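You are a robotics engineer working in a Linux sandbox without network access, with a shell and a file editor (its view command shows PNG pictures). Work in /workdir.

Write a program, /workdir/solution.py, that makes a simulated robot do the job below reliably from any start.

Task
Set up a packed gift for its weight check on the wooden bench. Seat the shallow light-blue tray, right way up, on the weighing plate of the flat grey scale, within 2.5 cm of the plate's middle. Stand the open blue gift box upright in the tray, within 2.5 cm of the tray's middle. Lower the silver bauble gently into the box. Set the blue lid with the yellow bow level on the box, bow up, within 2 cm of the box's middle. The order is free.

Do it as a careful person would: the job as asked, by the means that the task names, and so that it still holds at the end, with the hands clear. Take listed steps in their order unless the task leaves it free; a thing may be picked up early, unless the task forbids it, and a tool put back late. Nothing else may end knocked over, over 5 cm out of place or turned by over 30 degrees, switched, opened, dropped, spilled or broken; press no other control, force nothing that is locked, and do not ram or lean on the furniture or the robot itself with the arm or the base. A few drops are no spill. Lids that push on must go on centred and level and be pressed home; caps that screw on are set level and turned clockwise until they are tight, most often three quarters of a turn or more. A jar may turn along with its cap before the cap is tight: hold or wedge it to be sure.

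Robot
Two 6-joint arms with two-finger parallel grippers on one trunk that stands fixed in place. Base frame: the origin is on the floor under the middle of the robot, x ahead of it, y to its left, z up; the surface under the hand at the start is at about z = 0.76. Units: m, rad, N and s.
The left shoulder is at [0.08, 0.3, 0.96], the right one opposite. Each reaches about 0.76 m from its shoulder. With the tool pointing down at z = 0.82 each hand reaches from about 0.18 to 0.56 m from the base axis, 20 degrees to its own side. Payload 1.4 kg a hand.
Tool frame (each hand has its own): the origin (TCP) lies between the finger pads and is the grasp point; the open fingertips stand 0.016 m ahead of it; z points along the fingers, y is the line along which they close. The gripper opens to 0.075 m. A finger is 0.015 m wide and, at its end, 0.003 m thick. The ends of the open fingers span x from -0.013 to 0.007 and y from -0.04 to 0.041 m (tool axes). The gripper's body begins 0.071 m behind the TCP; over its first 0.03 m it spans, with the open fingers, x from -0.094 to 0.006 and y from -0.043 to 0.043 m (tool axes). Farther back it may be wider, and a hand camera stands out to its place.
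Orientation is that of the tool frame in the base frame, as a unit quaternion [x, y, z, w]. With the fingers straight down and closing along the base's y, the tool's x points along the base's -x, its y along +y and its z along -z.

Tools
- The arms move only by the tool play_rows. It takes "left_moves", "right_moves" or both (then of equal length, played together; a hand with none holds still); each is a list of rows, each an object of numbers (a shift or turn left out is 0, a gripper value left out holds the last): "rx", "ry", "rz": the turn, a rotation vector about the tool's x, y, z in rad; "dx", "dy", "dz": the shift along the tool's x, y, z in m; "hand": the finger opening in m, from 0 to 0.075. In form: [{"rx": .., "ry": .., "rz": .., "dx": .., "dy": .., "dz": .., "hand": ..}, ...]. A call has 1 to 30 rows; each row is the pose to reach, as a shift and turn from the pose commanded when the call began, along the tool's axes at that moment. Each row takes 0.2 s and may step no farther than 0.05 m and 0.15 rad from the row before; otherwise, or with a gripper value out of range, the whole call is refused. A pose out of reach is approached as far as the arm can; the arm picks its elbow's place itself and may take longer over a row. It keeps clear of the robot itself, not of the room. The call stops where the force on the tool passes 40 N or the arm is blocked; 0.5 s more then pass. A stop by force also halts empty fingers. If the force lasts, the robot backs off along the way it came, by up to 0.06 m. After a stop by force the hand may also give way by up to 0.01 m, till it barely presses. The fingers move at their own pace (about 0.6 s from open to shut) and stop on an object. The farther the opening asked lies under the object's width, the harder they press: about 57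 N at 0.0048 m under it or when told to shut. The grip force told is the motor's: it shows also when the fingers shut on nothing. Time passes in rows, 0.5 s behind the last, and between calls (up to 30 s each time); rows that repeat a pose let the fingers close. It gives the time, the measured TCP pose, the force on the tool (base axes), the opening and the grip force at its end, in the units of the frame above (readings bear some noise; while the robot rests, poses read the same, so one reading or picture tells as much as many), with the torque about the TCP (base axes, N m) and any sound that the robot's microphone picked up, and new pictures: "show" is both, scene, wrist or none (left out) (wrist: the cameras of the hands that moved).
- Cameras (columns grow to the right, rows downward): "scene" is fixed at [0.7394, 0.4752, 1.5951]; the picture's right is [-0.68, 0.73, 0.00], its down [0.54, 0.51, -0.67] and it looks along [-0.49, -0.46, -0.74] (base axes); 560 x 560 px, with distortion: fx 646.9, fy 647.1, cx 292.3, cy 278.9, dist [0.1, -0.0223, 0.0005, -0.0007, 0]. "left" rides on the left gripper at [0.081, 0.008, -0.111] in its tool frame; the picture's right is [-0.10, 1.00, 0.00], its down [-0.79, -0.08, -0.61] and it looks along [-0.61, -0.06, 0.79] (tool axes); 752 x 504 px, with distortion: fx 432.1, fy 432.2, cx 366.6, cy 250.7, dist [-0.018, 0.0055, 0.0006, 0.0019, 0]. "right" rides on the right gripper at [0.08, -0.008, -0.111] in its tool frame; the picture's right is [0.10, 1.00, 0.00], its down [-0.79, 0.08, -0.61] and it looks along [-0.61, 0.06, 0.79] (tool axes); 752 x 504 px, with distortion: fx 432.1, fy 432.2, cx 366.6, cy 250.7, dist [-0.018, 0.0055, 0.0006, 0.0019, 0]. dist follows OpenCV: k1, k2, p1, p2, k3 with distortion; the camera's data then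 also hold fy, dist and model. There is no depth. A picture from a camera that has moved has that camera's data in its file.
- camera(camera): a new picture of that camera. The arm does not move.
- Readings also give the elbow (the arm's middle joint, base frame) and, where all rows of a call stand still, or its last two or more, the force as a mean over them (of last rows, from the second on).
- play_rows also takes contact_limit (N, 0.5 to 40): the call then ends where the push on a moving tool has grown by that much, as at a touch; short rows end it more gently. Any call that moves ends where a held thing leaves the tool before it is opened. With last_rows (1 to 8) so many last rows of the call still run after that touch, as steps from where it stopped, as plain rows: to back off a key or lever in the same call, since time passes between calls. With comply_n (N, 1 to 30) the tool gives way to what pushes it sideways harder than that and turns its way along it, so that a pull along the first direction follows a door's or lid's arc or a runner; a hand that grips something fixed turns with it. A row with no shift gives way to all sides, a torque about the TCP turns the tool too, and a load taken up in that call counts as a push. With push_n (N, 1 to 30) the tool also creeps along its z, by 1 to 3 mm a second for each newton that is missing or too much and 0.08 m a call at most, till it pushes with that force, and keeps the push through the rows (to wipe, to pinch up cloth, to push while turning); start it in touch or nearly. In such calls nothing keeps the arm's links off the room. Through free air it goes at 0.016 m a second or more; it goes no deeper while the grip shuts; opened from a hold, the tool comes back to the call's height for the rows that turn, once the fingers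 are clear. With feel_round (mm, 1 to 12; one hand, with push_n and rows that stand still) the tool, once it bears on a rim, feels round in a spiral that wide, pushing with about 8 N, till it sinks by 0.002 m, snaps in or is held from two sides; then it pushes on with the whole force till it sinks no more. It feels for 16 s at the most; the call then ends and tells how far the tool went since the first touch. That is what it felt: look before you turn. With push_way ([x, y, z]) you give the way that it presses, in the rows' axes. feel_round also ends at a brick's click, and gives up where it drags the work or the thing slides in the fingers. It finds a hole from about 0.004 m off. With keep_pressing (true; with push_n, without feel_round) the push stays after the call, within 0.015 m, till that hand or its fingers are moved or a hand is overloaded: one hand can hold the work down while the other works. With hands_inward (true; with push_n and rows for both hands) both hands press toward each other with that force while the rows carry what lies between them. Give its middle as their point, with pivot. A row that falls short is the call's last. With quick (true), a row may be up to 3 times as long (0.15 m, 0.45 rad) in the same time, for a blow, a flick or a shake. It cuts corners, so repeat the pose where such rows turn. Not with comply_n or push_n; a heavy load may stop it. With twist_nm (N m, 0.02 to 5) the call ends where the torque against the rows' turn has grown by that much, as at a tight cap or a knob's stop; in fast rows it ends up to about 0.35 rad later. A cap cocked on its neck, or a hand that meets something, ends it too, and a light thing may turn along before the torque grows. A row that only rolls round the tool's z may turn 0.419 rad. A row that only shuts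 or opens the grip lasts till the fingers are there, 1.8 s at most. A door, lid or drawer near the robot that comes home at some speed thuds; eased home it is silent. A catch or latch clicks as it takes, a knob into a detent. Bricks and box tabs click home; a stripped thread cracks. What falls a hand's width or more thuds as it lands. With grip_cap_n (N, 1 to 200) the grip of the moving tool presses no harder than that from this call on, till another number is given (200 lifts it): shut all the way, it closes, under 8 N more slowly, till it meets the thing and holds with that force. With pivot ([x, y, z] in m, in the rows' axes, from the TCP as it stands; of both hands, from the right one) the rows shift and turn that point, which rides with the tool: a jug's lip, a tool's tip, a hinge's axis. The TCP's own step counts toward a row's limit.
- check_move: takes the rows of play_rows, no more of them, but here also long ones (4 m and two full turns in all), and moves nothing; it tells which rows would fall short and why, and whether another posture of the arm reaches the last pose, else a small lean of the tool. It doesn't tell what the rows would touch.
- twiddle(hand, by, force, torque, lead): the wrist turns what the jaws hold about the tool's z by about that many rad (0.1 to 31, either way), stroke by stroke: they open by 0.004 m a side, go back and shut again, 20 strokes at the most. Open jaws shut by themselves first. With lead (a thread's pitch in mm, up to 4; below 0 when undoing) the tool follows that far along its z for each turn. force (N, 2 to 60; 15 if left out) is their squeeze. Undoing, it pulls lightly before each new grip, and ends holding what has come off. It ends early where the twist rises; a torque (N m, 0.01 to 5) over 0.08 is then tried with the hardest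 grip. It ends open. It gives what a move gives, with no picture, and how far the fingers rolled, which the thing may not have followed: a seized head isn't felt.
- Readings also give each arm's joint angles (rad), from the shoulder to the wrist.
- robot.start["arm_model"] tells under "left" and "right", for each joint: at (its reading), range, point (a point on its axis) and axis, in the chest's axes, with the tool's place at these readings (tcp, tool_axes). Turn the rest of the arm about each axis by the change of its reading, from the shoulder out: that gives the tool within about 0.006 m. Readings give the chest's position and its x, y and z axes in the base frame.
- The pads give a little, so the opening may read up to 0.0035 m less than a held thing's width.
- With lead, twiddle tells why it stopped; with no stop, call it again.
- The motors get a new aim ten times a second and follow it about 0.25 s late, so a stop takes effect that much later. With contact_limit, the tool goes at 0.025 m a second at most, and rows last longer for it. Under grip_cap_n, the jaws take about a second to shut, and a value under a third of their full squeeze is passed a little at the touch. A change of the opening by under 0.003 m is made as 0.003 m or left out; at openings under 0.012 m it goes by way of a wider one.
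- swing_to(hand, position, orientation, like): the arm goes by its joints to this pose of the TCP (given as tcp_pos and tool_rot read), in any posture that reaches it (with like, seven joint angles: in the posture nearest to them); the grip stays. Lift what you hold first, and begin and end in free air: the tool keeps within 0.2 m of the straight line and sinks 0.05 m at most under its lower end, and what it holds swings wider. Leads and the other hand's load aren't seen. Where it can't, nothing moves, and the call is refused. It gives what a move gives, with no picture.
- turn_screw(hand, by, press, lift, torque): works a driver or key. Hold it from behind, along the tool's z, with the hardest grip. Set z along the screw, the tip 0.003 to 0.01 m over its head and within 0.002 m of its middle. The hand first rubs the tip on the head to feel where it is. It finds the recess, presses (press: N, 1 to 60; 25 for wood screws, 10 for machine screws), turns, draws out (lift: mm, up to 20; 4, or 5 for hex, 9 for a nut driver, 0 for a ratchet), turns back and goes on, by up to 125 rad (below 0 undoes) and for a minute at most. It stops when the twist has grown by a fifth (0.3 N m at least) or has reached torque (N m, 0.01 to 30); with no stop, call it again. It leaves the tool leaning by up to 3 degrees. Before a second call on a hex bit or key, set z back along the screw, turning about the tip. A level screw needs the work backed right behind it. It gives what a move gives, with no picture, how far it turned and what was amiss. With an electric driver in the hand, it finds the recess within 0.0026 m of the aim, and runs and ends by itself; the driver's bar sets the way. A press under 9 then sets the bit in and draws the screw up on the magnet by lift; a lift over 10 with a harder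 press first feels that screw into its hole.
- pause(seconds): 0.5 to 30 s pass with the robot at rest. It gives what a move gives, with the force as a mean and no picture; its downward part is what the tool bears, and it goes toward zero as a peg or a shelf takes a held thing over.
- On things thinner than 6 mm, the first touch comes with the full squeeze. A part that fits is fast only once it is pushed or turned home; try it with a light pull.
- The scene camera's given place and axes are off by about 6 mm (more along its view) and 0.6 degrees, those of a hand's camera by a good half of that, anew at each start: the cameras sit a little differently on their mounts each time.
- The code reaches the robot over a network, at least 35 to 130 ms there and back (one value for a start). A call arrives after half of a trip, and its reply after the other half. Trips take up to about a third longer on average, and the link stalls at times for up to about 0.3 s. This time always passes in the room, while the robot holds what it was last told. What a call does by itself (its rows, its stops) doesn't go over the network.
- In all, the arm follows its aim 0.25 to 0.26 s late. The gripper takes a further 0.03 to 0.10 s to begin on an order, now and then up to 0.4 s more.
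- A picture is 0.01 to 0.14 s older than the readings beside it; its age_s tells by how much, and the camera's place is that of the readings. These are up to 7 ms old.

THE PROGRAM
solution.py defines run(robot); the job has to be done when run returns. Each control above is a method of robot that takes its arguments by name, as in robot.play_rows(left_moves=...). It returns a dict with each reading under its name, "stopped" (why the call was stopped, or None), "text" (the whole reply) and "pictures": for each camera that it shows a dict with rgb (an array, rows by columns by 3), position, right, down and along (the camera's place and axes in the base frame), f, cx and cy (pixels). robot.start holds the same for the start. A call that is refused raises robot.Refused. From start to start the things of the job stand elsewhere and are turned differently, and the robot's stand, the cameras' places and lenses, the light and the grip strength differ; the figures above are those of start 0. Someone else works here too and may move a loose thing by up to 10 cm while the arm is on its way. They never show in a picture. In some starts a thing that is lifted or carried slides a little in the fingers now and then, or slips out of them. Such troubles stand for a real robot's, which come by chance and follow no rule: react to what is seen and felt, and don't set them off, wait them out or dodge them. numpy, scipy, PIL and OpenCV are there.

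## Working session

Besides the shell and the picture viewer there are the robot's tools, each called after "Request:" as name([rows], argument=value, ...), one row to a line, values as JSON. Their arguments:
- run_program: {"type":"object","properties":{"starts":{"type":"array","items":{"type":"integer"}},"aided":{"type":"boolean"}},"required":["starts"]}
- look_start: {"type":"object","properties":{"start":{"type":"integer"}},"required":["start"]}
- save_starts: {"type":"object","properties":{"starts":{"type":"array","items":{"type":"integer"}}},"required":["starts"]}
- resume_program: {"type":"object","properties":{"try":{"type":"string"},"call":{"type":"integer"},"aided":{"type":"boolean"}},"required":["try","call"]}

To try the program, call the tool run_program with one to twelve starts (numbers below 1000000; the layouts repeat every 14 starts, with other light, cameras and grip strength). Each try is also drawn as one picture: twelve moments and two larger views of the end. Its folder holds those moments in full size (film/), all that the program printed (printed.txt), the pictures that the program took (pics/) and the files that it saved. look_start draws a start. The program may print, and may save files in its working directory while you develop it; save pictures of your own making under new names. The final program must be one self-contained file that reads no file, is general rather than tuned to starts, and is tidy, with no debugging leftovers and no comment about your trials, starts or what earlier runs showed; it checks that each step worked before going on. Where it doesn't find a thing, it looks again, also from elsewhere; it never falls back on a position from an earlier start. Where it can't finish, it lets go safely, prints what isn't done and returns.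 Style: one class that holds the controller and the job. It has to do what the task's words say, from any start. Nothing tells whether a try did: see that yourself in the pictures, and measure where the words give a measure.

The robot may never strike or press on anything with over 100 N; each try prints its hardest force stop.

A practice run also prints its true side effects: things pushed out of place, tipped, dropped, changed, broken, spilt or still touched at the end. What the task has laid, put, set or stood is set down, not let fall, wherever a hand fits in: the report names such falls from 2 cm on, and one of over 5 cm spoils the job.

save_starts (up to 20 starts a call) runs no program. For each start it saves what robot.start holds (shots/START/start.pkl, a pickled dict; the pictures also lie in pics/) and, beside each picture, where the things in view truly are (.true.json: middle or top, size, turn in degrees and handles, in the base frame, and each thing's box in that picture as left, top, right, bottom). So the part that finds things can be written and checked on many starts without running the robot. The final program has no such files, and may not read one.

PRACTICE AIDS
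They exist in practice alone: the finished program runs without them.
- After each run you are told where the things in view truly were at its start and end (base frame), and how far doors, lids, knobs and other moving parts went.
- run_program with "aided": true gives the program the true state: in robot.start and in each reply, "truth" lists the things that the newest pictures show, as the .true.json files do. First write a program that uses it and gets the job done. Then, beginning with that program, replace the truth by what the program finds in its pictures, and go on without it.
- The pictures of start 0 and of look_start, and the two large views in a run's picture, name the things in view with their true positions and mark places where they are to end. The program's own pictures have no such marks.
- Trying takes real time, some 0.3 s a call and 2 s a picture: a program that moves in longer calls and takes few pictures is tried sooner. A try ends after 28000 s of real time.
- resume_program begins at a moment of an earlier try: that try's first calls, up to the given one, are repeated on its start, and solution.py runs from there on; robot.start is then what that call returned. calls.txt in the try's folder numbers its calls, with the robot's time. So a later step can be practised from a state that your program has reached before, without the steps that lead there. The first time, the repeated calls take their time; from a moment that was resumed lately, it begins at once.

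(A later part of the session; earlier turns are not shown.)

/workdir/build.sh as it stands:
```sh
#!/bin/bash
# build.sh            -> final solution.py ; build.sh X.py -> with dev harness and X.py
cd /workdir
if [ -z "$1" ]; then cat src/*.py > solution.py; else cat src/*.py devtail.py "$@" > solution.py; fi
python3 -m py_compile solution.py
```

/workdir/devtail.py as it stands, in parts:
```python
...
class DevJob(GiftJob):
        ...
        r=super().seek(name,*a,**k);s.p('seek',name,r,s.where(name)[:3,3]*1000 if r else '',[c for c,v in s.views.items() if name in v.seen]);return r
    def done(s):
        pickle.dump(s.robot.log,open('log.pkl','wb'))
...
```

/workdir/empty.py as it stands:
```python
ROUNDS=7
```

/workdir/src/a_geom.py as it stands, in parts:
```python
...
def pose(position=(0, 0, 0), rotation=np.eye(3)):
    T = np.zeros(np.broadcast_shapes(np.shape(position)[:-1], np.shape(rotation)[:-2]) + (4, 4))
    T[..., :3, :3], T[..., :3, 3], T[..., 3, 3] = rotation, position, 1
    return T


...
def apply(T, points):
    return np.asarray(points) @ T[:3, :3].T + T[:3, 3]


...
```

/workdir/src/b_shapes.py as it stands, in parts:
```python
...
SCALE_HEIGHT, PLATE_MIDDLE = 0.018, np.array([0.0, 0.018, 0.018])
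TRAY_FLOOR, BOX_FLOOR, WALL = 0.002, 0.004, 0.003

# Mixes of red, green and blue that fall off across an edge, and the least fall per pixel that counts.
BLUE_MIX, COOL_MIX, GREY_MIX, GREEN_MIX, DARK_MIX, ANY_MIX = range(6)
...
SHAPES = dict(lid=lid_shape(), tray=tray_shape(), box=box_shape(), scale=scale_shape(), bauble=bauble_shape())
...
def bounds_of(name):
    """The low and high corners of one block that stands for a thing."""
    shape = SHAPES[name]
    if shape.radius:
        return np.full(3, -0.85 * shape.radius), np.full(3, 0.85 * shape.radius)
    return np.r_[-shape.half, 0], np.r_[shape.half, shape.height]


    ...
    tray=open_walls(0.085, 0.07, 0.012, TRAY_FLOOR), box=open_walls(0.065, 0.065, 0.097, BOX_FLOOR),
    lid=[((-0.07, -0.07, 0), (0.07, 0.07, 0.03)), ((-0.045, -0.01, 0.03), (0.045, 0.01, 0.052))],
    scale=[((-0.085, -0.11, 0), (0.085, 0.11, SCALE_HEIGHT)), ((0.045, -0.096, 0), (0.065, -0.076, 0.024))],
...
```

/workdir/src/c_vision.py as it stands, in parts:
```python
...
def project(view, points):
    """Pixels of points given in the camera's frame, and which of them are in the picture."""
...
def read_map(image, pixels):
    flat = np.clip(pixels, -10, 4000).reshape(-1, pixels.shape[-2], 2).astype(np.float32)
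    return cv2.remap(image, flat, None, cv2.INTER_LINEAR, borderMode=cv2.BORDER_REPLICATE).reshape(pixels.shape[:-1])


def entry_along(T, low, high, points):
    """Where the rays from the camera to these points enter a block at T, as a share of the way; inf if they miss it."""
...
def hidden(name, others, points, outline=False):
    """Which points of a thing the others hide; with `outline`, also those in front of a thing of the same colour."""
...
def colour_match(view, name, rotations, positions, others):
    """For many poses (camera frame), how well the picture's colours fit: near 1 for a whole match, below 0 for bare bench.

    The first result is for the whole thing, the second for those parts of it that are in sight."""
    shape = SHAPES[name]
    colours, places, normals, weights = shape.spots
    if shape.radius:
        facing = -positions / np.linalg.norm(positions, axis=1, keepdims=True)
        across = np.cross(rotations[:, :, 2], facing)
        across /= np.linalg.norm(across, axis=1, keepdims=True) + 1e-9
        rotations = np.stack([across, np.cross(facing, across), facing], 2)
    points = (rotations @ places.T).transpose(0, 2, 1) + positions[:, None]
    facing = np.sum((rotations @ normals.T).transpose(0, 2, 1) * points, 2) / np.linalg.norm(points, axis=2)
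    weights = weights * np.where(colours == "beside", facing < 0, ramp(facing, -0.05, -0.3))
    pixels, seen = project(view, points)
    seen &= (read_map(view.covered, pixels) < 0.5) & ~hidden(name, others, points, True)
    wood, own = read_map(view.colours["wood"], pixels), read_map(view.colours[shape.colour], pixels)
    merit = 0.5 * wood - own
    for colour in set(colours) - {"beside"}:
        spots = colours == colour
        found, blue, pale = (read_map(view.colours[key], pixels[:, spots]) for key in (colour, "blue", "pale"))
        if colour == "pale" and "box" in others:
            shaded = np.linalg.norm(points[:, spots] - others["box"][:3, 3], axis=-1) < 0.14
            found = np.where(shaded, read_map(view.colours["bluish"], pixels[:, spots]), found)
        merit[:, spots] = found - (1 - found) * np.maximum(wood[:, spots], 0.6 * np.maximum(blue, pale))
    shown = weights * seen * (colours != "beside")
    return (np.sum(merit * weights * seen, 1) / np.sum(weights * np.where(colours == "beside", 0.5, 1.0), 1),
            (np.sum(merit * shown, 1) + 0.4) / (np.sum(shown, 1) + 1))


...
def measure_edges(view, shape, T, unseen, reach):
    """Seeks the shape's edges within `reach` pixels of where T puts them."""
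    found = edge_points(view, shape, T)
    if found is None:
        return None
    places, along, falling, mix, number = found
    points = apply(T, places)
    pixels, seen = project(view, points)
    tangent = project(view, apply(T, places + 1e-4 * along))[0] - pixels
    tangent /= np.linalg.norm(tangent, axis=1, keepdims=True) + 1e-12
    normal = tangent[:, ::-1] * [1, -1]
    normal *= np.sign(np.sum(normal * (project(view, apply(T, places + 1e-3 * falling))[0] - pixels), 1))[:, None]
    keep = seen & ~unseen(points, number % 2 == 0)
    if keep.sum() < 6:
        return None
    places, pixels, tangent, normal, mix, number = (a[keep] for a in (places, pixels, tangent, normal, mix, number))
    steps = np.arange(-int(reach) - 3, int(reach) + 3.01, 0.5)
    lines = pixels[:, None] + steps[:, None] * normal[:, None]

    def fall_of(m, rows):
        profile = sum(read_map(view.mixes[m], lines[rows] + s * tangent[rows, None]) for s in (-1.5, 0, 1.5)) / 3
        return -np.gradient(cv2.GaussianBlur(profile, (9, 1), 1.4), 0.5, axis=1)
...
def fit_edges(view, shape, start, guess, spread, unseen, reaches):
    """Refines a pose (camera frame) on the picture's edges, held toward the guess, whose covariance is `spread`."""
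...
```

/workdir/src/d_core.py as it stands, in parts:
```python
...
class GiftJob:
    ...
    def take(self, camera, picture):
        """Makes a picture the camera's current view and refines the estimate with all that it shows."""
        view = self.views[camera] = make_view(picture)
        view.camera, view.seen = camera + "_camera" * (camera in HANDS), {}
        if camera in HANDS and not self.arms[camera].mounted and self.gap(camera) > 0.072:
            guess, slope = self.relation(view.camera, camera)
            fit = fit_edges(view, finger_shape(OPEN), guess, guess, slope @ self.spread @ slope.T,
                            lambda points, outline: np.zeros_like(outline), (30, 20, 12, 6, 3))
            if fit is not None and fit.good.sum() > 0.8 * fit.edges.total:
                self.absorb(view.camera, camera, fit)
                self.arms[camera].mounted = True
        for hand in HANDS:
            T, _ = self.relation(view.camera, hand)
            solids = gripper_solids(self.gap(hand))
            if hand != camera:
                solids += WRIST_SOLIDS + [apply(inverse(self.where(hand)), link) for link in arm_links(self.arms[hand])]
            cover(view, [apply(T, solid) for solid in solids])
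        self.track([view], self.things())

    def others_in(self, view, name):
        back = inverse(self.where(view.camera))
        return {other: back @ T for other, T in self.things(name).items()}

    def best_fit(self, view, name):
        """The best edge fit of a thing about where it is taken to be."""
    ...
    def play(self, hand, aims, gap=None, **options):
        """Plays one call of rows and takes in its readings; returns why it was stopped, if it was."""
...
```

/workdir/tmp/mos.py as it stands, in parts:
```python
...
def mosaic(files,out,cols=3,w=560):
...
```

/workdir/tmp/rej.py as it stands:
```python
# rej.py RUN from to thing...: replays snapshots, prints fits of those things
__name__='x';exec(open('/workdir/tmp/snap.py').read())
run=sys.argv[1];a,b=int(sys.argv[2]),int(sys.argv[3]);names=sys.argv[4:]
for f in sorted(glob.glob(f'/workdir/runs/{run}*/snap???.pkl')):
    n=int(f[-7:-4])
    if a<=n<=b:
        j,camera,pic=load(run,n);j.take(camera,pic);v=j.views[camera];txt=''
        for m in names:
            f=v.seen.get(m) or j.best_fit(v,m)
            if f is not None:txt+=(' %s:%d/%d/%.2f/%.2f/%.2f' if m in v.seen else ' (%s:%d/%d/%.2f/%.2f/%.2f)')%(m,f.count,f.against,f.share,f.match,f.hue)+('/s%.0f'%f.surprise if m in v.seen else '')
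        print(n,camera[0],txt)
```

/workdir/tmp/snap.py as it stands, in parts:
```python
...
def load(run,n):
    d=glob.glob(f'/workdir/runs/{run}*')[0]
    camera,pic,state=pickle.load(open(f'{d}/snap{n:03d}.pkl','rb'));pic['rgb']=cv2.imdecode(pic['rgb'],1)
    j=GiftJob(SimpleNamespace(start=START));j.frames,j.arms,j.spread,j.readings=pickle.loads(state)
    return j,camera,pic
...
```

View /workdir/tmp/a.png

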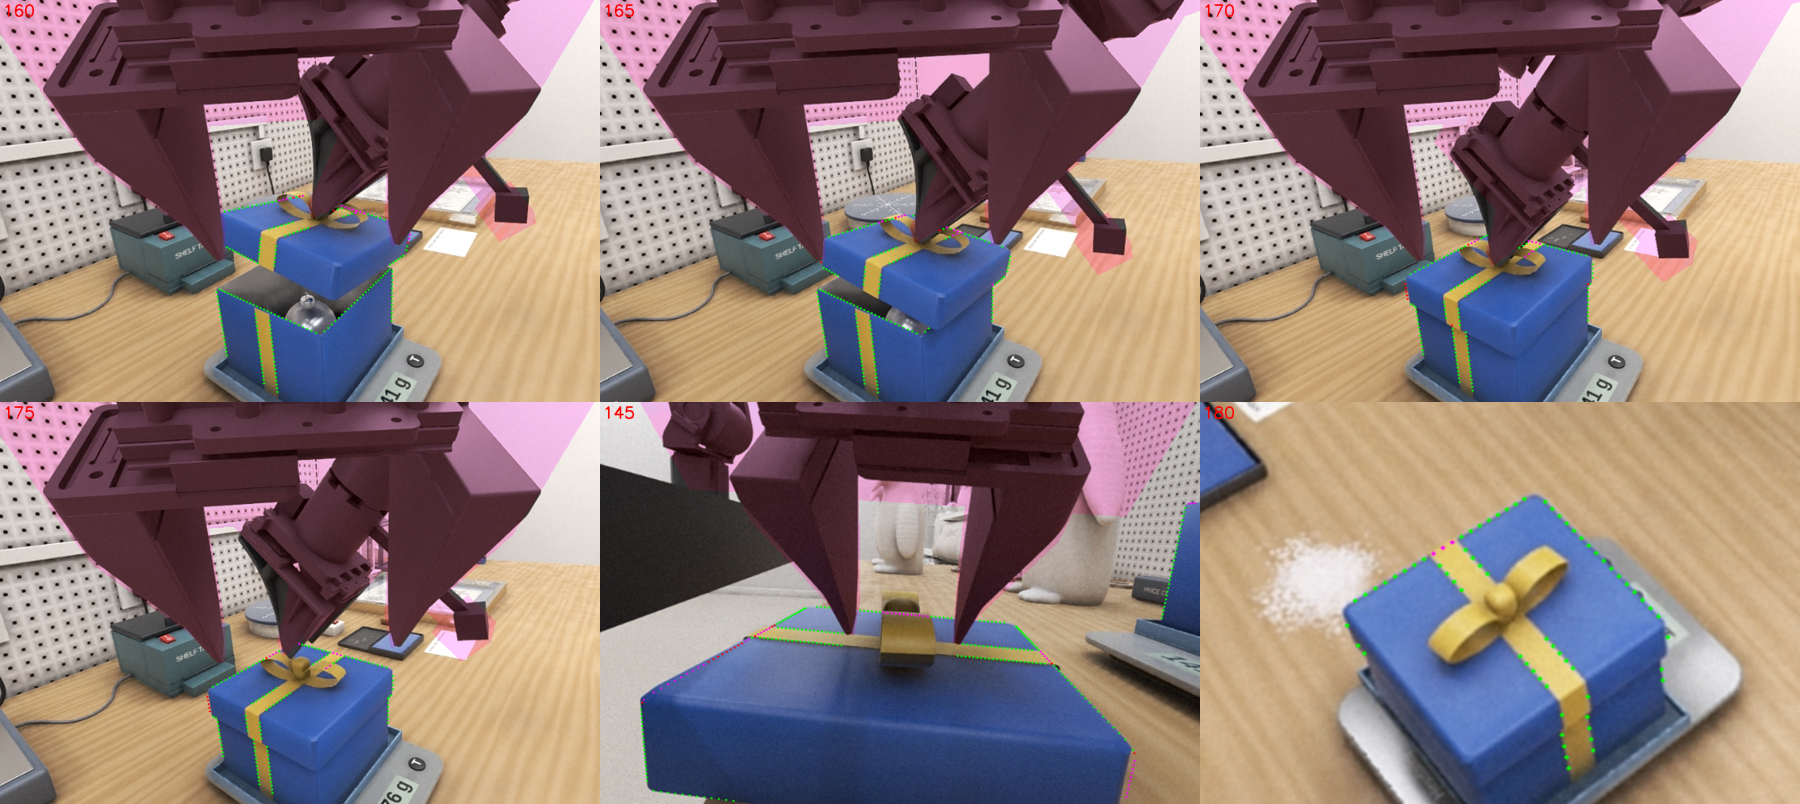

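```bash
cd /workdir; python3 - <<'EOF'
def sub(path, old, new, count=1):
    s=open(path).read()
    assert s.count(old)>=1, (path, old)
    open(path,'w').write(s.replace(old,new,count))
sub('src/c_vision.py','''    seen &= (read_map(view.covered, pixels) < 0.5) & ~hidden(name, others, points, True)
''','''    seen &= (read_map(view.covered, pixels) < 0.5) & ~hidden(name, others, points)
    telling = seen & ~hidden(name, others, points, True)
''')
sub('src/c_vision.py','np.sum(merit * weights * seen, 1) / np.sum(weights * np.where','np.sum(merit * weights * telling, 1) / np.sum(weights * np.where')
sub('src/c_vision.py','''    keep = seen & ~unseen(points, number % 2 == 0)
''','''    keep = seen & ~unseen(T, places, number % 2 == 0)
''')
sub('src/c_vision.py','''    shape = SHAPES[name]
    reaches = np.geomspace(reach, 3, 2 + int(np.log2(reach / 2)))
    fit = fit_edges(view, shape, start, guess, spread, lambda points, outline: hidden(name, others, points, outline), reaches)
''','''    def unseen(T, places, outline):
        points = apply(T, places)
        ribbon = outline & (np.abs(places[:, 0]) < 0.011) & (shape.colour == "blue")
        return hidden(name, others, points, outline) | ribbon | (entry_along(T, *BOW, points) < 1) & (name == "lid")

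    shape = SHAPES[name]
    fit = fit_edges(view, shape, start, guess, spread, unseen, np.geomspace(reach, 3, 2 + int(np.log2(reach / 2))))
''')
sub('src/c_vision.py','''    points = apply(T, places)
    pixels, seen = project(view, points)
    tangent''','''    pixels, seen = project(view, apply(T, places))
    tangent''')
sub('src/d_core.py','lambda points, outline: np.zeros_like(outline)','lambda T, places, outline: np.zeros_like(outline)')
sub('src/b_shapes.py','''    lid=[((-0.07, -0.07, 0), (0.07, 0.07, 0.03)), ((-0.045, -0.01, 0.03), (0.045, 0.01, 0.052))],''','''    lid=[((-0.07, -0.07, 0), (0.07, 0.07, 0.03)), BOW],''')
sub('src/b_shapes.py','''TRAY_FLOOR, BOX_FLOOR, WALL = 0.002, 0.004, 0.003
''','''TRAY_FLOOR, BOX_FLOOR, WALL = 0.002, 0.004, 0.003
BOW = np.array([[-0.046, -0.01, 0.03], [0.046, 0.01, 0.052]])
''')
EOF
./build.sh empty.py; python3 tmp/rej.py 012 134 182 lid box; python3 tmp/rej.py 012 76 100 box tray
```

```text
134 r  lid:141/0/0.97/0.79/0.84/s34 box:33/0/1.00/0.08/0.85/s11
137 r  lid:161/2/0.99/0.49/0.61/s7 box:38/0/1.00/0.12/0.93/s4
140 s  lid:65/0/0.98/0.75/0.82/s6 box:82/0/0.94/0.29/0.91/s3
141 r  lid:182/1/0.94/0.42/0.48/s5 box:27/0/0.77/0.07/0.88/s3
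144 s  lid:60/0/0.95/0.68/0.71/s1 box:84/0/0.97/0.29/0.91/s3
145 r  (lid:179/21/0.82/0.23/0.23) box:29/0/0.91/0.06/0.88/s2
148 s  lid:62/0/0.95/0.70/0.81/s2 box:84/0/0.97/0.29/0.90/s3
149 r  lid:196/17/0.85/0.32/0.31/s1 box:28/0/0.85/0.07/0.88/s3
155 s  lid:48/0/0.98/0.40/0.98/s1 box:56/1/0.89/0.08/0.80/s2
156 l  lid:62/0/1.00/0.26/0.42/s2 box:112/1/0.98/0.26/0.89/s2
159 s  lid:46/0/0.98/0.40/0.97/s0 box:49/0/0.79/0.08/0.79/s1
160 l  lid:62/1/0.95/0.28/0.45/s3 box:120/0/1.00/0.26/0.90/s1
164 s  lid:41/0/0.95/0.33/0.97/s1 box:47/0/0.80/0.03/0.73/s2
165 l  lid:58/1/0.97/0.11/0.49/s3 box:94/0/0.99/0.15/0.89/s4
169 s  lid:41/0/0.90/0.03/0.87/s0 (box:15/0/1.00/0.02/0.86)
170 l  lid:61/1/0.91/0.11/0.61/s5 box:52/0/1.00/0.09/0.91/s1
174 s  lid:40/0/0.93/0.01/0.80/s1 (box:12/0/0.35/0.01/0.27)
175 l  lid:72/0/0.95/0.06/0.78/s4 box:43/0/1.00/0.06/0.88/s1
180 s  lid:56/0/1.00/0.05/0.85/s1 (box:10/0/1.00/0.03/0.82)
181 l  (box:12/0/1.00/0.00/0.64)
182 r  box:23/0/1.00/0.04/0.78/s4
76 s  box:87/0/0.99/0.38/0.95/s2 tray:40/0/0.95/0.19/0.91/s1
77 l  box:101/1/0.99/0.57/0.98/s11 tray:54/0/0.95/0.45/0.97/s6
80 s  box:76/0/0.95/0.22/0.95/s2 tray:36/0/0.82/0.12/0.91/s2
81 l  box:99/0/1.00/0.47/0.95/s7 tray:48/0/0.92/0.25/0.95/s4
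85 s  box:79/0/0.99/0.23/0.94/s1 tray:34/0/0.77/0.13/0.91/s1
86 l  box:99/0/1.00/0.41/0.95/s9 tray:35/0/0.88/0.16/0.93/s6
90 s  box:87/0/0.99/0.28/0.94/s1 tray:33/0/0.80/0.12/0.91/s2
91 l  box:99/0/1.00/0.44/0.96/s10 tray:34/0/0.87/0.16/0.93/s4
96 s  box:80/0/0.92/0.29/0.93/s6 tray:36/0/0.86/0.13/0.91/s2
97 l  (box:13/0/1.00/0.00/0.58)
98 r  box:32/0/1.00/0.09/0.83/s2 (tray:20/0/0.83/0.16/0.91)
```

```bash
cd /workdir; cat > tmp/spots.py <<'EOF'
__name__='x';exec(open('/workdir/tmp/snap.py').read())
ims=[]
for n in [int(a) for a in sys.argv[3:]]:
    j,camera,pic=load(sys.argv[1],n);j.take(camera,pic);v=j.views[camera];name=sys.argv[2]
    f=v.seen.get(name) or j.best_fit(v,name);sh=SHAPES[name];col,pl,nor,w=sh.spots
    P=apply(f.pose,pl);px,seen=project(v,P);fac=np.sum(nor@f.pose[:3,:3].T*P,1)/np.linalg.norm(P,axis=1)
    ok=seen&(fac<-0.05)&(col!='beside')&(read_map(v.covered,px[None])[0]<0.5)&~hidden(name,j.others_in(v,name),P)
    im=cv2.resize(v.rgb[:,:,::-1],None,fx=2,fy=2)
    for c,p in zip(col[ok],px[ok]):
        x=read_map(v.colours[c],p[None,None])[0,0]
        cv2.circle(im,tuple((p*2).astype(int)),4,(0,int(255*x),int(255*(1-x))),-1)
    lo=np.clip(px[ok].min(0)*2-40,0,None).astype(int);hi=(px[ok].max(0)*2+40).astype(int)
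    ims.append(np.ascontiguousarray(cv2.resize(im[lo[1]:hi[1],lo[0]:hi[0]][::-1,::-1],(600,400))))
    for c in('blue','yellow'):
        q=px[ok&(col==c)].astype(int);print(n,c,len(q));
    m=np.dstack([v.colours[k] for k in('blue','yellow','wood')])*255
    ims.append(np.ascontiguousarray(cv2.resize(cv2.resize(m.astype(np.uint8),None,fx=2,fy=2)[lo[1]:hi[1],lo[0]:hi[0]][::-1,::-1],(600,400))))
mosaic(ims,'/workdir/tmp/a.png',2,600)
EOF
python3 tmp/spots.py 012 lid 160 145
```

```text
160 blue 29
160 yellow 12
145 blue 30
145 yellow 11
```

View /workdir/tmp/a.png

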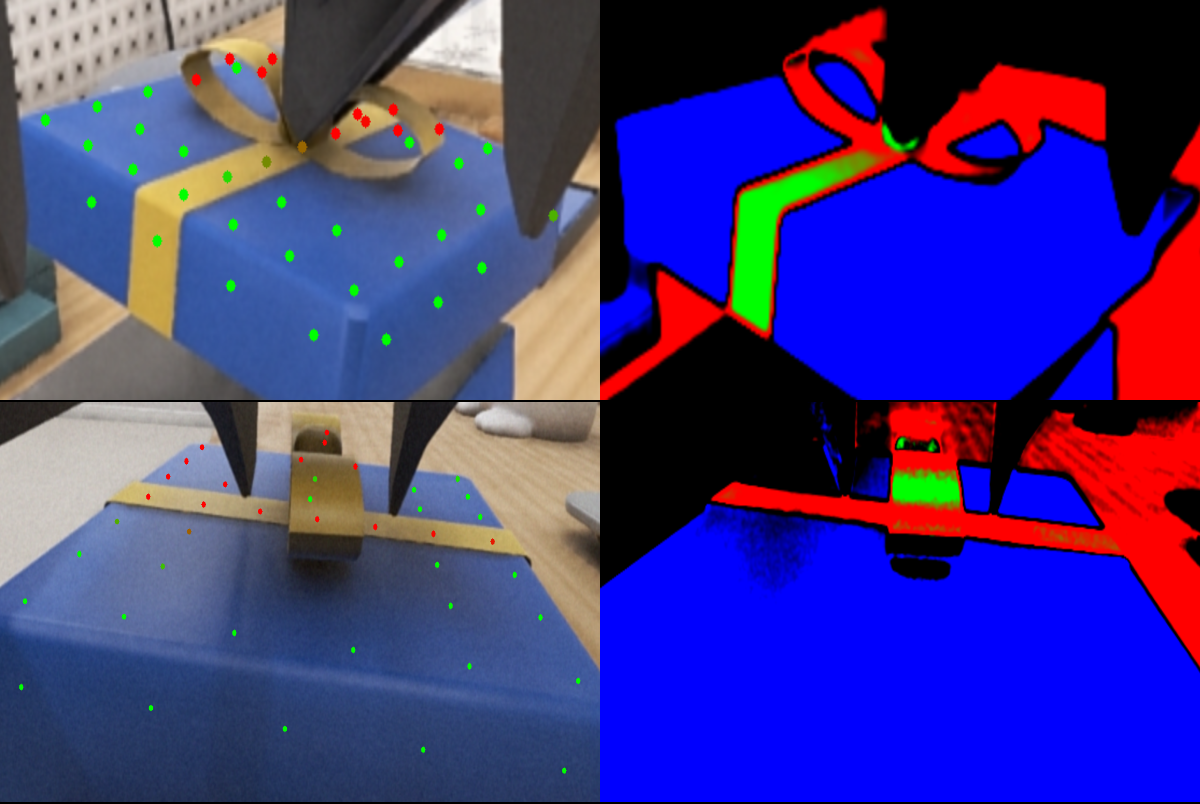

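```bash
cd /workdir; python3 - <<'EOF'
def sub(path, old, new, count=1):
    s=open(path).read()
    assert s.count(old)>=1, (path, old)
    open(path,'w').write(s.replace(old,new,count))
sub('src/c_vision.py','''    shown = weights * seen * (colours != "beside")''','''    shown = weights * seen * ~np.isin(colours, ("beside", "yellow"))''')
s=open('devtail.py').read()
s=s.replace('''    def done(s):''','''    def play(s,hand,*a,**k):
        r=super().play(hand,*a,**k)
        if r:s.p('STOPPED',hand,r,'|',s.robot.log[-1][2]['text'][:300].replace('\\n',' '))
        return r
    def done(s):''')
open('devtail.py','w').write(s)
EOF
./build.sh empty.py; python3 tmp/rej.py 012 141 165 lid box
```

```text
141 r  lid:182/1/0.94/0.42/0.74/s5 box:27/0/0.77/0.07/0.88/s3
144 s  lid:60/0/0.95/0.68/0.93/s1 box:84/0/0.97/0.29/0.94/s3
145 r  lid:179/21/0.83/0.23/0.65/s4 box:29/0/0.91/0.06/0.88/s1
148 s  lid:62/0/0.95/0.70/0.98/s2 box:84/0/0.97/0.29/0.94/s3
149 r  lid:196/17/0.85/0.32/0.61/s1 box:28/0/0.85/0.07/0.88/s3
155 s  lid:48/0/0.98/0.40/0.97/s1 box:56/1/0.89/0.08/0.81/s2
156 l  lid:62/0/1.00/0.26/0.76/s2 box:112/1/0.98/0.26/0.92/s2
159 s  lid:46/0/0.98/0.40/0.96/s0 box:49/0/0.79/0.08/0.82/s1
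160 l  lid:62/1/0.95/0.28/0.80/s3 box:120/0/1.00/0.26/0.92/s1
164 s  lid:41/0/0.95/0.33/0.97/s1 box:47/0/0.80/0.03/0.75/s2
165 l  lid:58/1/0.97/0.11/0.83/s3 box:94/0/0.99/0.15/0.92/s4
```

Request:
run_program(starts=[4,5,9,10,3,6], aided=true)

```text
start 4: the program ran to its end; ended at 358 s after 174 calls; force stops 0; side effects: none; picture: runs/013_start4/film.png
truly, at the start (base frame, m): weighing tray middle [0.504, 0.295, 0.766], turned -90.0 degrees; parcel scale pan top [0.658, -0.02, 0.778], turned -90.0 degrees; gift box middle [0.556, -0.221, 0.808], turned 19.0 degrees; weighing tray floor top [0.504, 0.295, 0.762], turned -90.0 degrees; round bauble middle [0.711, 0.164, 0.797], turned 55.0 degrees; gift box top [0.556, -0.221, 0.764], turned 19.0 degrees; box lid middle [0.421, 0.087, 0.786], turned -3.0 degrees; parcel scale tare button middle [0.554, -0.075, 0.779], slid to -0.0 (shut 0.0, open 0.002); tall glitter penguin middle [0.682, 0.351, 0.942], turned -98.0 degrees; stock card middle [0.625, -0.45, 0.76], turned -87.0 degrees; small glitter penguin middle [0.441, 0.63, 0.886], turned -90.0 degrees; ink pad middle [0.75, -0.38, 0.768], turned -90.0 degrees; parcel scale middle [0.64, -0.02, 0.769], turned -90.0 degrees
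truly, at the end (base frame, m): weighing tray middle [0.491, 0.285, 0.766], turned -91.0 degrees; parcel scale pan top [0.658, -0.02, 0.778], turned -90.0 degrees; gift box middle [0.556, -0.221, 0.808], turned 19.0 degrees; weighing tray floor top [0.491, 0.285, 0.762], turned -91.0 degrees; round bauble middle [0.711, 0.164, 0.797], turned 55.0 degrees; gift box top [0.556, -0.221, 0.764], turned 19.0 degrees; box lid middle [0.421, 0.087, 0.786], turned -3.0 degrees; parcel scale tare button middle [0.554, -0.075, 0.779], slid to -0.0 (shut 0.0, open 0.002); small glitter penguin middle [0.441, 0.63, 0.886], turned -90.0 degrees; tall glitter penguin middle [0.682, 0.351, 0.942], turned -98.0 degrees
truly, parts that move: parcel scale tare button slides from 0 (shut) to 2 (open) mm: -0 at the start, -0 to -0 on the way, -0 at the end; top right bench drawer slides from 0 (shut) to 420 (open) mm: 0 at the start, 0 to 0 on the way, 0 at the end; printer switch turns from 9 (shut) to -9 (open) degrees: 9 at the start, 9 to 9 on the way, 9 at the end; second left bench drawer slides from 0 (shut) to 420 (open) mm: 0 at the start, 0 to 0 on the way, 0 at the end; middle right bench drawer slides from 0 (shut) to 420 (open) mm: 0 at the start, 0 to 0 on the way, 0 at the end; top left bench drawer slides from 0 (shut) to 420 (open) mm: 0 at the start, 0 to 0 on the way, 0 at the end
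Trouble: the left hand has no clear way.
Trouble: the left hand has no clear way.
Trouble: the left hand has no clear way.
Trouble: the left hand has no clear way.
Trouble: the tray hangs so that it cannot be brought to its place.
Trouble: the left hand has no clear way.
Trouble: the tray hangs so that it cannot be brought to its place.
Not in place: tray, box, bauble, lid.

start 5: the program ran to its end; ended at 399 s after 181 calls; force stops 0; side effects: none; picture: runs/013_start5/film.png
truly, at the start (base frame, m): weighing tray middle [0.377, 0.213, 0.766], turned -90.0 degrees; parcel scale pan top [0.658, 0.03, 0.778], turned -90.0 degrees; gift box middle [0.511, -0.213, 0.808], turned 80.0 degrees; weighing tray floor top [0.377, 0.213, 0.762], turned -90.0 degrees; round bauble middle [0.661, 0.183, 0.797], turned 105.0 degrees; gift box top [0.511, -0.213, 0.764], turned 80.0 degrees; box lid middle [0.418, 0.032, 0.786], turned 173.0 degrees; stock card middle [0.625, -0.4, 0.76], turned -87.0 degrees; tall glitter penguin middle [0.682, 0.401, 0.942], turned -98.0 degrees; parcel scale tare button middle [0.554, -0.025, 0.779], slid to -0.0 (shut 0.0, open 0.002); ink pad middle [0.75, -0.33, 0.768], turned -90.0 degrees; parcel scale middle [0.64, 0.03, 0.769], turned -90.0 degrees
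truly, at the end (base frame, m): weighing tray middle [0.664, 0.027, 0.784], turned -90.0 degrees; gift box middle [0.664, 0.026, 0.828], turned 89.0 degrees; box lid middle [0.664, 0.027, 0.877], turned 179.0 degrees; parcel scale tare button middle [0.554, -0.025, 0.779], slid to -0.0 (shut 0.0, open 0.002); stock card middle [0.625, -0.4, 0.76], turned -87.0 degrees; tall glitter penguin middle [0.682, 0.401, 0.942], turned -98.0 degrees
truly, parts that move: parcel scale tare button slides from 0 (shut) to 2 (open) mm: -0 at the start, -0 to -0 on the way, -0 at the end; top right bench drawer slides from 0 (shut) to 420 (open) mm: 0 at the start, 0 to 0 on the way, 0 at the end; middle right bench drawer slides from 0 (shut) to 420 (open) mm: 0 at the start, 0 to 0 on the way, 0 at the end; printer switch turns from 9 (shut) to -9 (open) degrees: 9 at the start, 9 to 9 on the way, 9 at the end; print key slides from 0 (shut) to 2 (open) mm: -0 at the start, -0 to -0 on the way, -0 at the end; turntable switch turns from 9 (shut) to -9 (open) degrees: 9 at the start, 9 to 9 on the way, 9 at the end; printer lid turns from 0 (shut) to 100 (open) degrees: -0 at the start, -0 to -0 on the way, -0 at the end
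The gift is packed and stands on the scale.

start 9: the program ran to its end; ended at 588 s after 236 calls; force stops 0; side effects: none; picture: runs/013_start9/film.png
truly, at the start (base frame, m): weighing tray middle [0.472, 0.357, 0.766], turned -90.0 degrees; parcel scale pan top [0.658, 0.03, 0.778], turned -90.0 degrees; gift box middle [0.466, -0.253, 0.808], turned 158.0 degrees; weighing tray floor top [0.472, 0.357, 0.762], turned -90.0 degrees; round bauble middle [0.7, 0.204, 0.797], turned 162.0 degrees; gift box top [0.466, -0.253, 0.764], turned 158.0 degrees; box lid middle [0.389, -0.004, 0.786], turned 26.0 degrees; small glitter penguin middle [0.441, 0.68, 0.886], turned -90.0 degrees; stock card middle [0.625, -0.4, 0.76], turned -87.0 degrees; parcel scale tare button middle [0.554, -0.025, 0.779], slid to -0.0 (shut 0.0, open 0.002); ink pad middle [0.75, -0.33, 0.768], turned -90.0 degrees; tall glitter penguin middle [0.682, 0.401, 0.942], turned -98.0 degrees; top left bench drawer middle [0.57, 0.73, 0.647], slid to 0.0 (shut 0.0, open 0.42); rubber stamp middle [0.77, -0.445, 0.799], turned 0.0 degrees; parcel scale middle [0.64, 0.03, 0.769], turned -90.0 degrees
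truly, at the end (base frame, m): weighing tray middle [0.65, 0.032, 0.784], turned -89.0 degrees; gift box middle [0.652, 0.032, 0.828], turned -179.0 degrees; box lid middle [0.652, 0.031, 0.877], turned 1.0 degrees; parcel scale tare button middle [0.554, -0.025, 0.779], slid to -0.0 (shut 0.0, open 0.002); tall glitter penguin middle [0.682, 0.401, 0.942], turned -98.0 degrees; stock card middle [0.625, -0.4, 0.76], turned -87.0 degrees
truly, parts that move: parcel scale tare button slides from 0 (shut) to 2 (open) mm: -0 at the start, -0 to -0 on the way, -0 at the end; top left bench drawer slides from 0 (shut) to 420 (open) mm: 0 at the start, 0 to 0 on the way, 0 at the end; top right bench drawer slides from 0 (shut) to 420 (open) mm: 0 at the start, 0 to 0 on the way, 0 at the end; second left bench drawer slides from 0 (shut) to 420 (open) mm: 0 at the start, 0 to 0 on the way, 0 at the end; middle right bench drawer slides from 0 (shut) to 420 (open) mm: 0 at the start, 0 to 0 on the way, 0 at the end; printer switch turns from 9 (shut) to -9 (open) degrees: 9 at the start, 9 to 9 on the way, 9 at the end; print key slides from 0 (shut) to 2 (open) mm: -0 at the start, -0 to -0 on the way, -0 at the end; printer lid turns from 0 (shut) to 100 (open) degrees: -0 at the start, -0 to -0 on the way, -0 at the end
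Trouble: the scale is not where it was.
The gift is packed and stands on the scale.

start 10: the program ran to its end; ended at 425 s after 224 calls; force stops 0; side effects: none; picture: runs/013_start10/film.png
truly, at the start (base frame, m): weighing tray middle [0.436, 0.245, 0.766], turned -90.0 degrees; parcel scale pan top [0.658, -0.02, 0.778], turned -90.0 degrees; gift box middle [0.546, -0.282, 0.808], turned -106.0 degrees; weighing tray floor top [0.436, 0.245, 0.762], turned -90.0 degrees; round bauble middle [0.709, 0.174, 0.797], turned 94.0 degrees; box lid middle [0.406, -0.044, 0.786], turned 67.0 degrees; tall glitter penguin middle [0.682, 0.351, 0.942], turned -98.0 degrees; parcel scale tare button middle [0.554, -0.075, 0.779], slid to -0.0 (shut 0.0, open 0.002); stock card middle [0.625, -0.45, 0.76], turned -87.0 degrees; ink pad middle [0.75, -0.38, 0.768], turned -90.0 degrees; parcel scale middle [0.64, -0.02, 0.769], turned -90.0 degrees
truly, at the end (base frame, m): weighing tray middle [0.658, -0.02, 0.784], turned -90.0 degrees; parcel scale pan top [0.658, -0.02, 0.778], turned -90.0 degrees; gift box middle [0.546, -0.282, 0.808], turned -106.0 degrees; weighing tray floor top [0.658, -0.02, 0.78], turned -90.0 degrees; round bauble middle [0.709, 0.174, 0.797], turned 94.0 degrees; box lid middle [0.406, -0.044, 0.786], turned 67.0 degrees; parcel scale tare button middle [0.554, -0.075, 0.779], slid to -0.0 (shut 0.0, open 0.002); tall glitter penguin middle [0.682, 0.351, 0.942], turned -98.0 degrees
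truly, parts that move: parcel scale tare button slides from 0 (shut) to 2 (open) mm: -0 at the start, -0 to -0 on the way, -0 at the end; top right bench drawer slides from 0 (shut) to 420 (open) mm: 0 at the start, 0 to 0 on the way, 0 at the end; printer switch turns from 9 (shut) to -9 (open) degrees: 9 at the start, 9 to 9 on the way, 9 at the end; middle right bench drawer slides from 0 (shut) to 420 (open) mm: 0 at the start, 0 to 0 on the way, 0 at the end; print key slides from 0 (shut) to 2 (open) mm: -0 at the start, -0 to -0 on the way, -0 at the end; printer lid turns from 0 (shut) to 100 (open) degrees: -0 at the start, -0 to -0 on the way, -0 at the end; turntable switch turns from 9 (shut) to -9 (open) degrees: 9 at the start, 9 to 9 on the way, 9 at the end
Trouble: the tray is not where it was.
Trouble: the tray is not where it was.
Trouble: the right arm was stopped (stopped in row 4 (right hand): the held thing left the tool; the commanded pose is now the measured one).
Not in place: box, bauble, lid.

start 3: the program ran to its end; ended at 37 s after 19 calls; force stops 0; side effects: none; picture: runs/013_start3/film.png
truly, at the start (base frame, m): weighing tray middle [0.329, 0.24, 0.766], turned -90.0 degrees; parcel scale pan top [0.608, -0.02, 0.778], turned -90.0 degrees; gift box middle [0.453, -0.264, 0.808], turned 80.0 degrees; weighing tray floor top [0.329, 0.24, 0.762], turned -90.0 degrees; round bauble middle [0.63, 0.174, 0.797], turned 3.0 degrees; gift box top [0.453, -0.264, 0.764], turned 80.0 degrees; box lid middle [0.38, -0.012, 0.786], turned -82.0 degrees; tall glitter penguin middle [0.632, 0.351, 0.942], turned -98.0 degrees; stock card middle [0.575, -0.45, 0.76], turned -87.0 degrees; parcel scale tare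 button middle [0.504, -0.075, 0.779], slid to -0.0 (shut 0.0, open 0.002); ink pad middle [0.7, -0.38, 0.768], turned -90.0 degrees; small glitter penguin middle [0.391, 0.63, 0.886], turned -90.0 degrees; parcel scale middle [0.59, -0.02, 0.769], turned -90.0 degrees; rubber stamp middle [0.72, -0.495, 0.799], turned 0.0 degrees
truly, at the end (base frame, m): weighing tray middle [0.329, 0.24, 0.766], turned -90.0 degrees; parcel scale pan top [0.608, -0.02, 0.778], turned -90.0 degrees; gift box middle [0.453, -0.264, 0.808], turned 80.0 degrees; weighing tray floor top [0.329, 0.24, 0.762], turned -90.0 degrees; round bauble middle [0.63, 0.174, 0.797], turned 3.0 degrees; box lid middle [0.38, -0.012, 0.786], turned -82.0 degrees; parcel scale tare button middle [0.504, -0.075, 0.779], slid to -0.0 (shut 0.0, open 0.002); parcel scale middle [0.59, -0.02, 0.769], turned -90.0 degrees; top right bench drawer middle [0.52, 0.12, 0.629], slid to 0.0 (shut 0.0, open 0.42); tall glitter penguin middle [0.632, 0.351, 0.942], turned -98.0 degrees; small glitter penguin middle [0.391, 0.63, 0.886], turned -90.0 degrees
truly, parts that move: parcel scale tare button slides from 0 (shut) to 2 (open) mm: -0 at the start, -0 to -0 on the way, -0 at the end; top right bench drawer slides from 0 (shut) to 420 (open) mm: 0 at the start, 0 to 0 on the way, 0 at the end
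Trouble: row 1 steps farther than a row can; nothing moved.
Trouble: row 1 steps farther than a row can; nothing moved.
Trouble: row 1 steps farther than a row can; nothing moved.
Trouble: row 1 steps farther than a row can; nothing moved.
Trouble: row 1 steps farther than a row can; nothing moved.
Trouble: row 1 steps farther than a row can; nothing moved.
Trouble: row 1 steps farther than a row can; nothing moved.
Trouble: row 1 steps farther than a row can; nothing moved.
Not in place: tray, box, bauble, lid.

start 6: the program ran to its end; ended at 574 s after 249 calls; force stops 0; side effects: none; picture: runs/013_start6/film.png
truly, at the start (base frame, m): weighing tray middle [0.348, 0.265, 0.766], turned -90.0 degrees; parcel scale pan top [0.608, 0.03, 0.778], turned -90.0 degrees; gift box middle [0.443, -0.262, 0.808], turned -68.0 degrees; weighing tray floor top [0.348, 0.265, 0.762], turned -90.0 degrees; round bauble middle [0.527, 0.162, 0.797], turned -180.0 degrees; gift box top [0.443, -0.262, 0.764], turned -68.0 degrees; box lid middle [0.367, -0.065, 0.786], turned -168.0 degrees; stock card middle [0.575, -0.4, 0.76], turned -87.0 degrees; tall glitter penguin middle [0.632, 0.401, 0.942], turned -98.0 degrees; ink pad middle [0.7, -0.33, 0.768], turned -90.0 degrees; parcel scale tare button middle [0.504, -0.025, 0.779], slid to -0.0 (shut 0.0, open 0.002); parcel scale middle [0.59, 0.03, 0.769], turned -90.0 degrees; rubber stamp middle [0.72, -0.445, 0.799], turned 0.0 degrees; small glitter penguin middle [0.391, 0.68, 0.886], turned -90.0 degrees; turntable switch middle [0.819, -0.33, 0.788], turned to 9.0 degrees (shut 9.0, open -9.0)
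truly, at the end (base frame, m): weighing tray middle [0.607, 0.028, 0.784], turned -90.0 degrees; gift box middle [0.609, 0.03, 0.828], turned -90.0 degrees; box lid middle [0.609, 0.03, 0.877], turned 180.0 degrees; tall glitter penguin middle [0.632, 0.401, 0.942], turned -98.0 degrees; parcel scale tare button middle [0.504, -0.025, 0.779], slid to -0.0 (shut 0.0, open 0.002); stock card middle [0.575, -0.4, 0.76], turned -87.0 degrees; top right bench drawer middle [0.52, 0.17, 0.629], slid to 0.0 (shut 0.0, open 0.42); small glitter penguin middle [0.391, 0.68, 0.886], turned -90.0 degrees; parcel scale middle [0.59, 0.03, 0.769], turned -90.0 degrees
truly, parts that move: parcel scale tare button slides from 0 (shut) to 2 (open) mm: -0 at the start, -0 to -0 on the way, -0 at the end; turntable switch turns from 9 (shut) to -9 (open) degrees: 9 at the start, 9 to 9 on the way, 9 at the end; top right bench drawer slides from 0 (shut) to 420 (open) mm: 0 at the start, 0 to 0 on the way, 0 at the end; printer switch turns from 9 (shut) to -9 (open) degrees: 9 at the start, 9 to 9 on the way, 9 at the end; print key slides from 0 (shut) to 2 (open) mm: -0 at the start, -0 to -0 on the way, -0 at the end; printer lid turns from 0 (shut) to 100 (open) degrees: -0 at the start, -0 to -0 on the way, -0 at the end; middle right bench drawer slides from 0 (shut) to 420 (open) mm: 0 at the start, 0 to 0 on the way, 0 at the end
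Trouble: the tray is not where it was.
Trouble: the right hand did not get hold of the bauble.
The gift is packed and stands on the scale.
```

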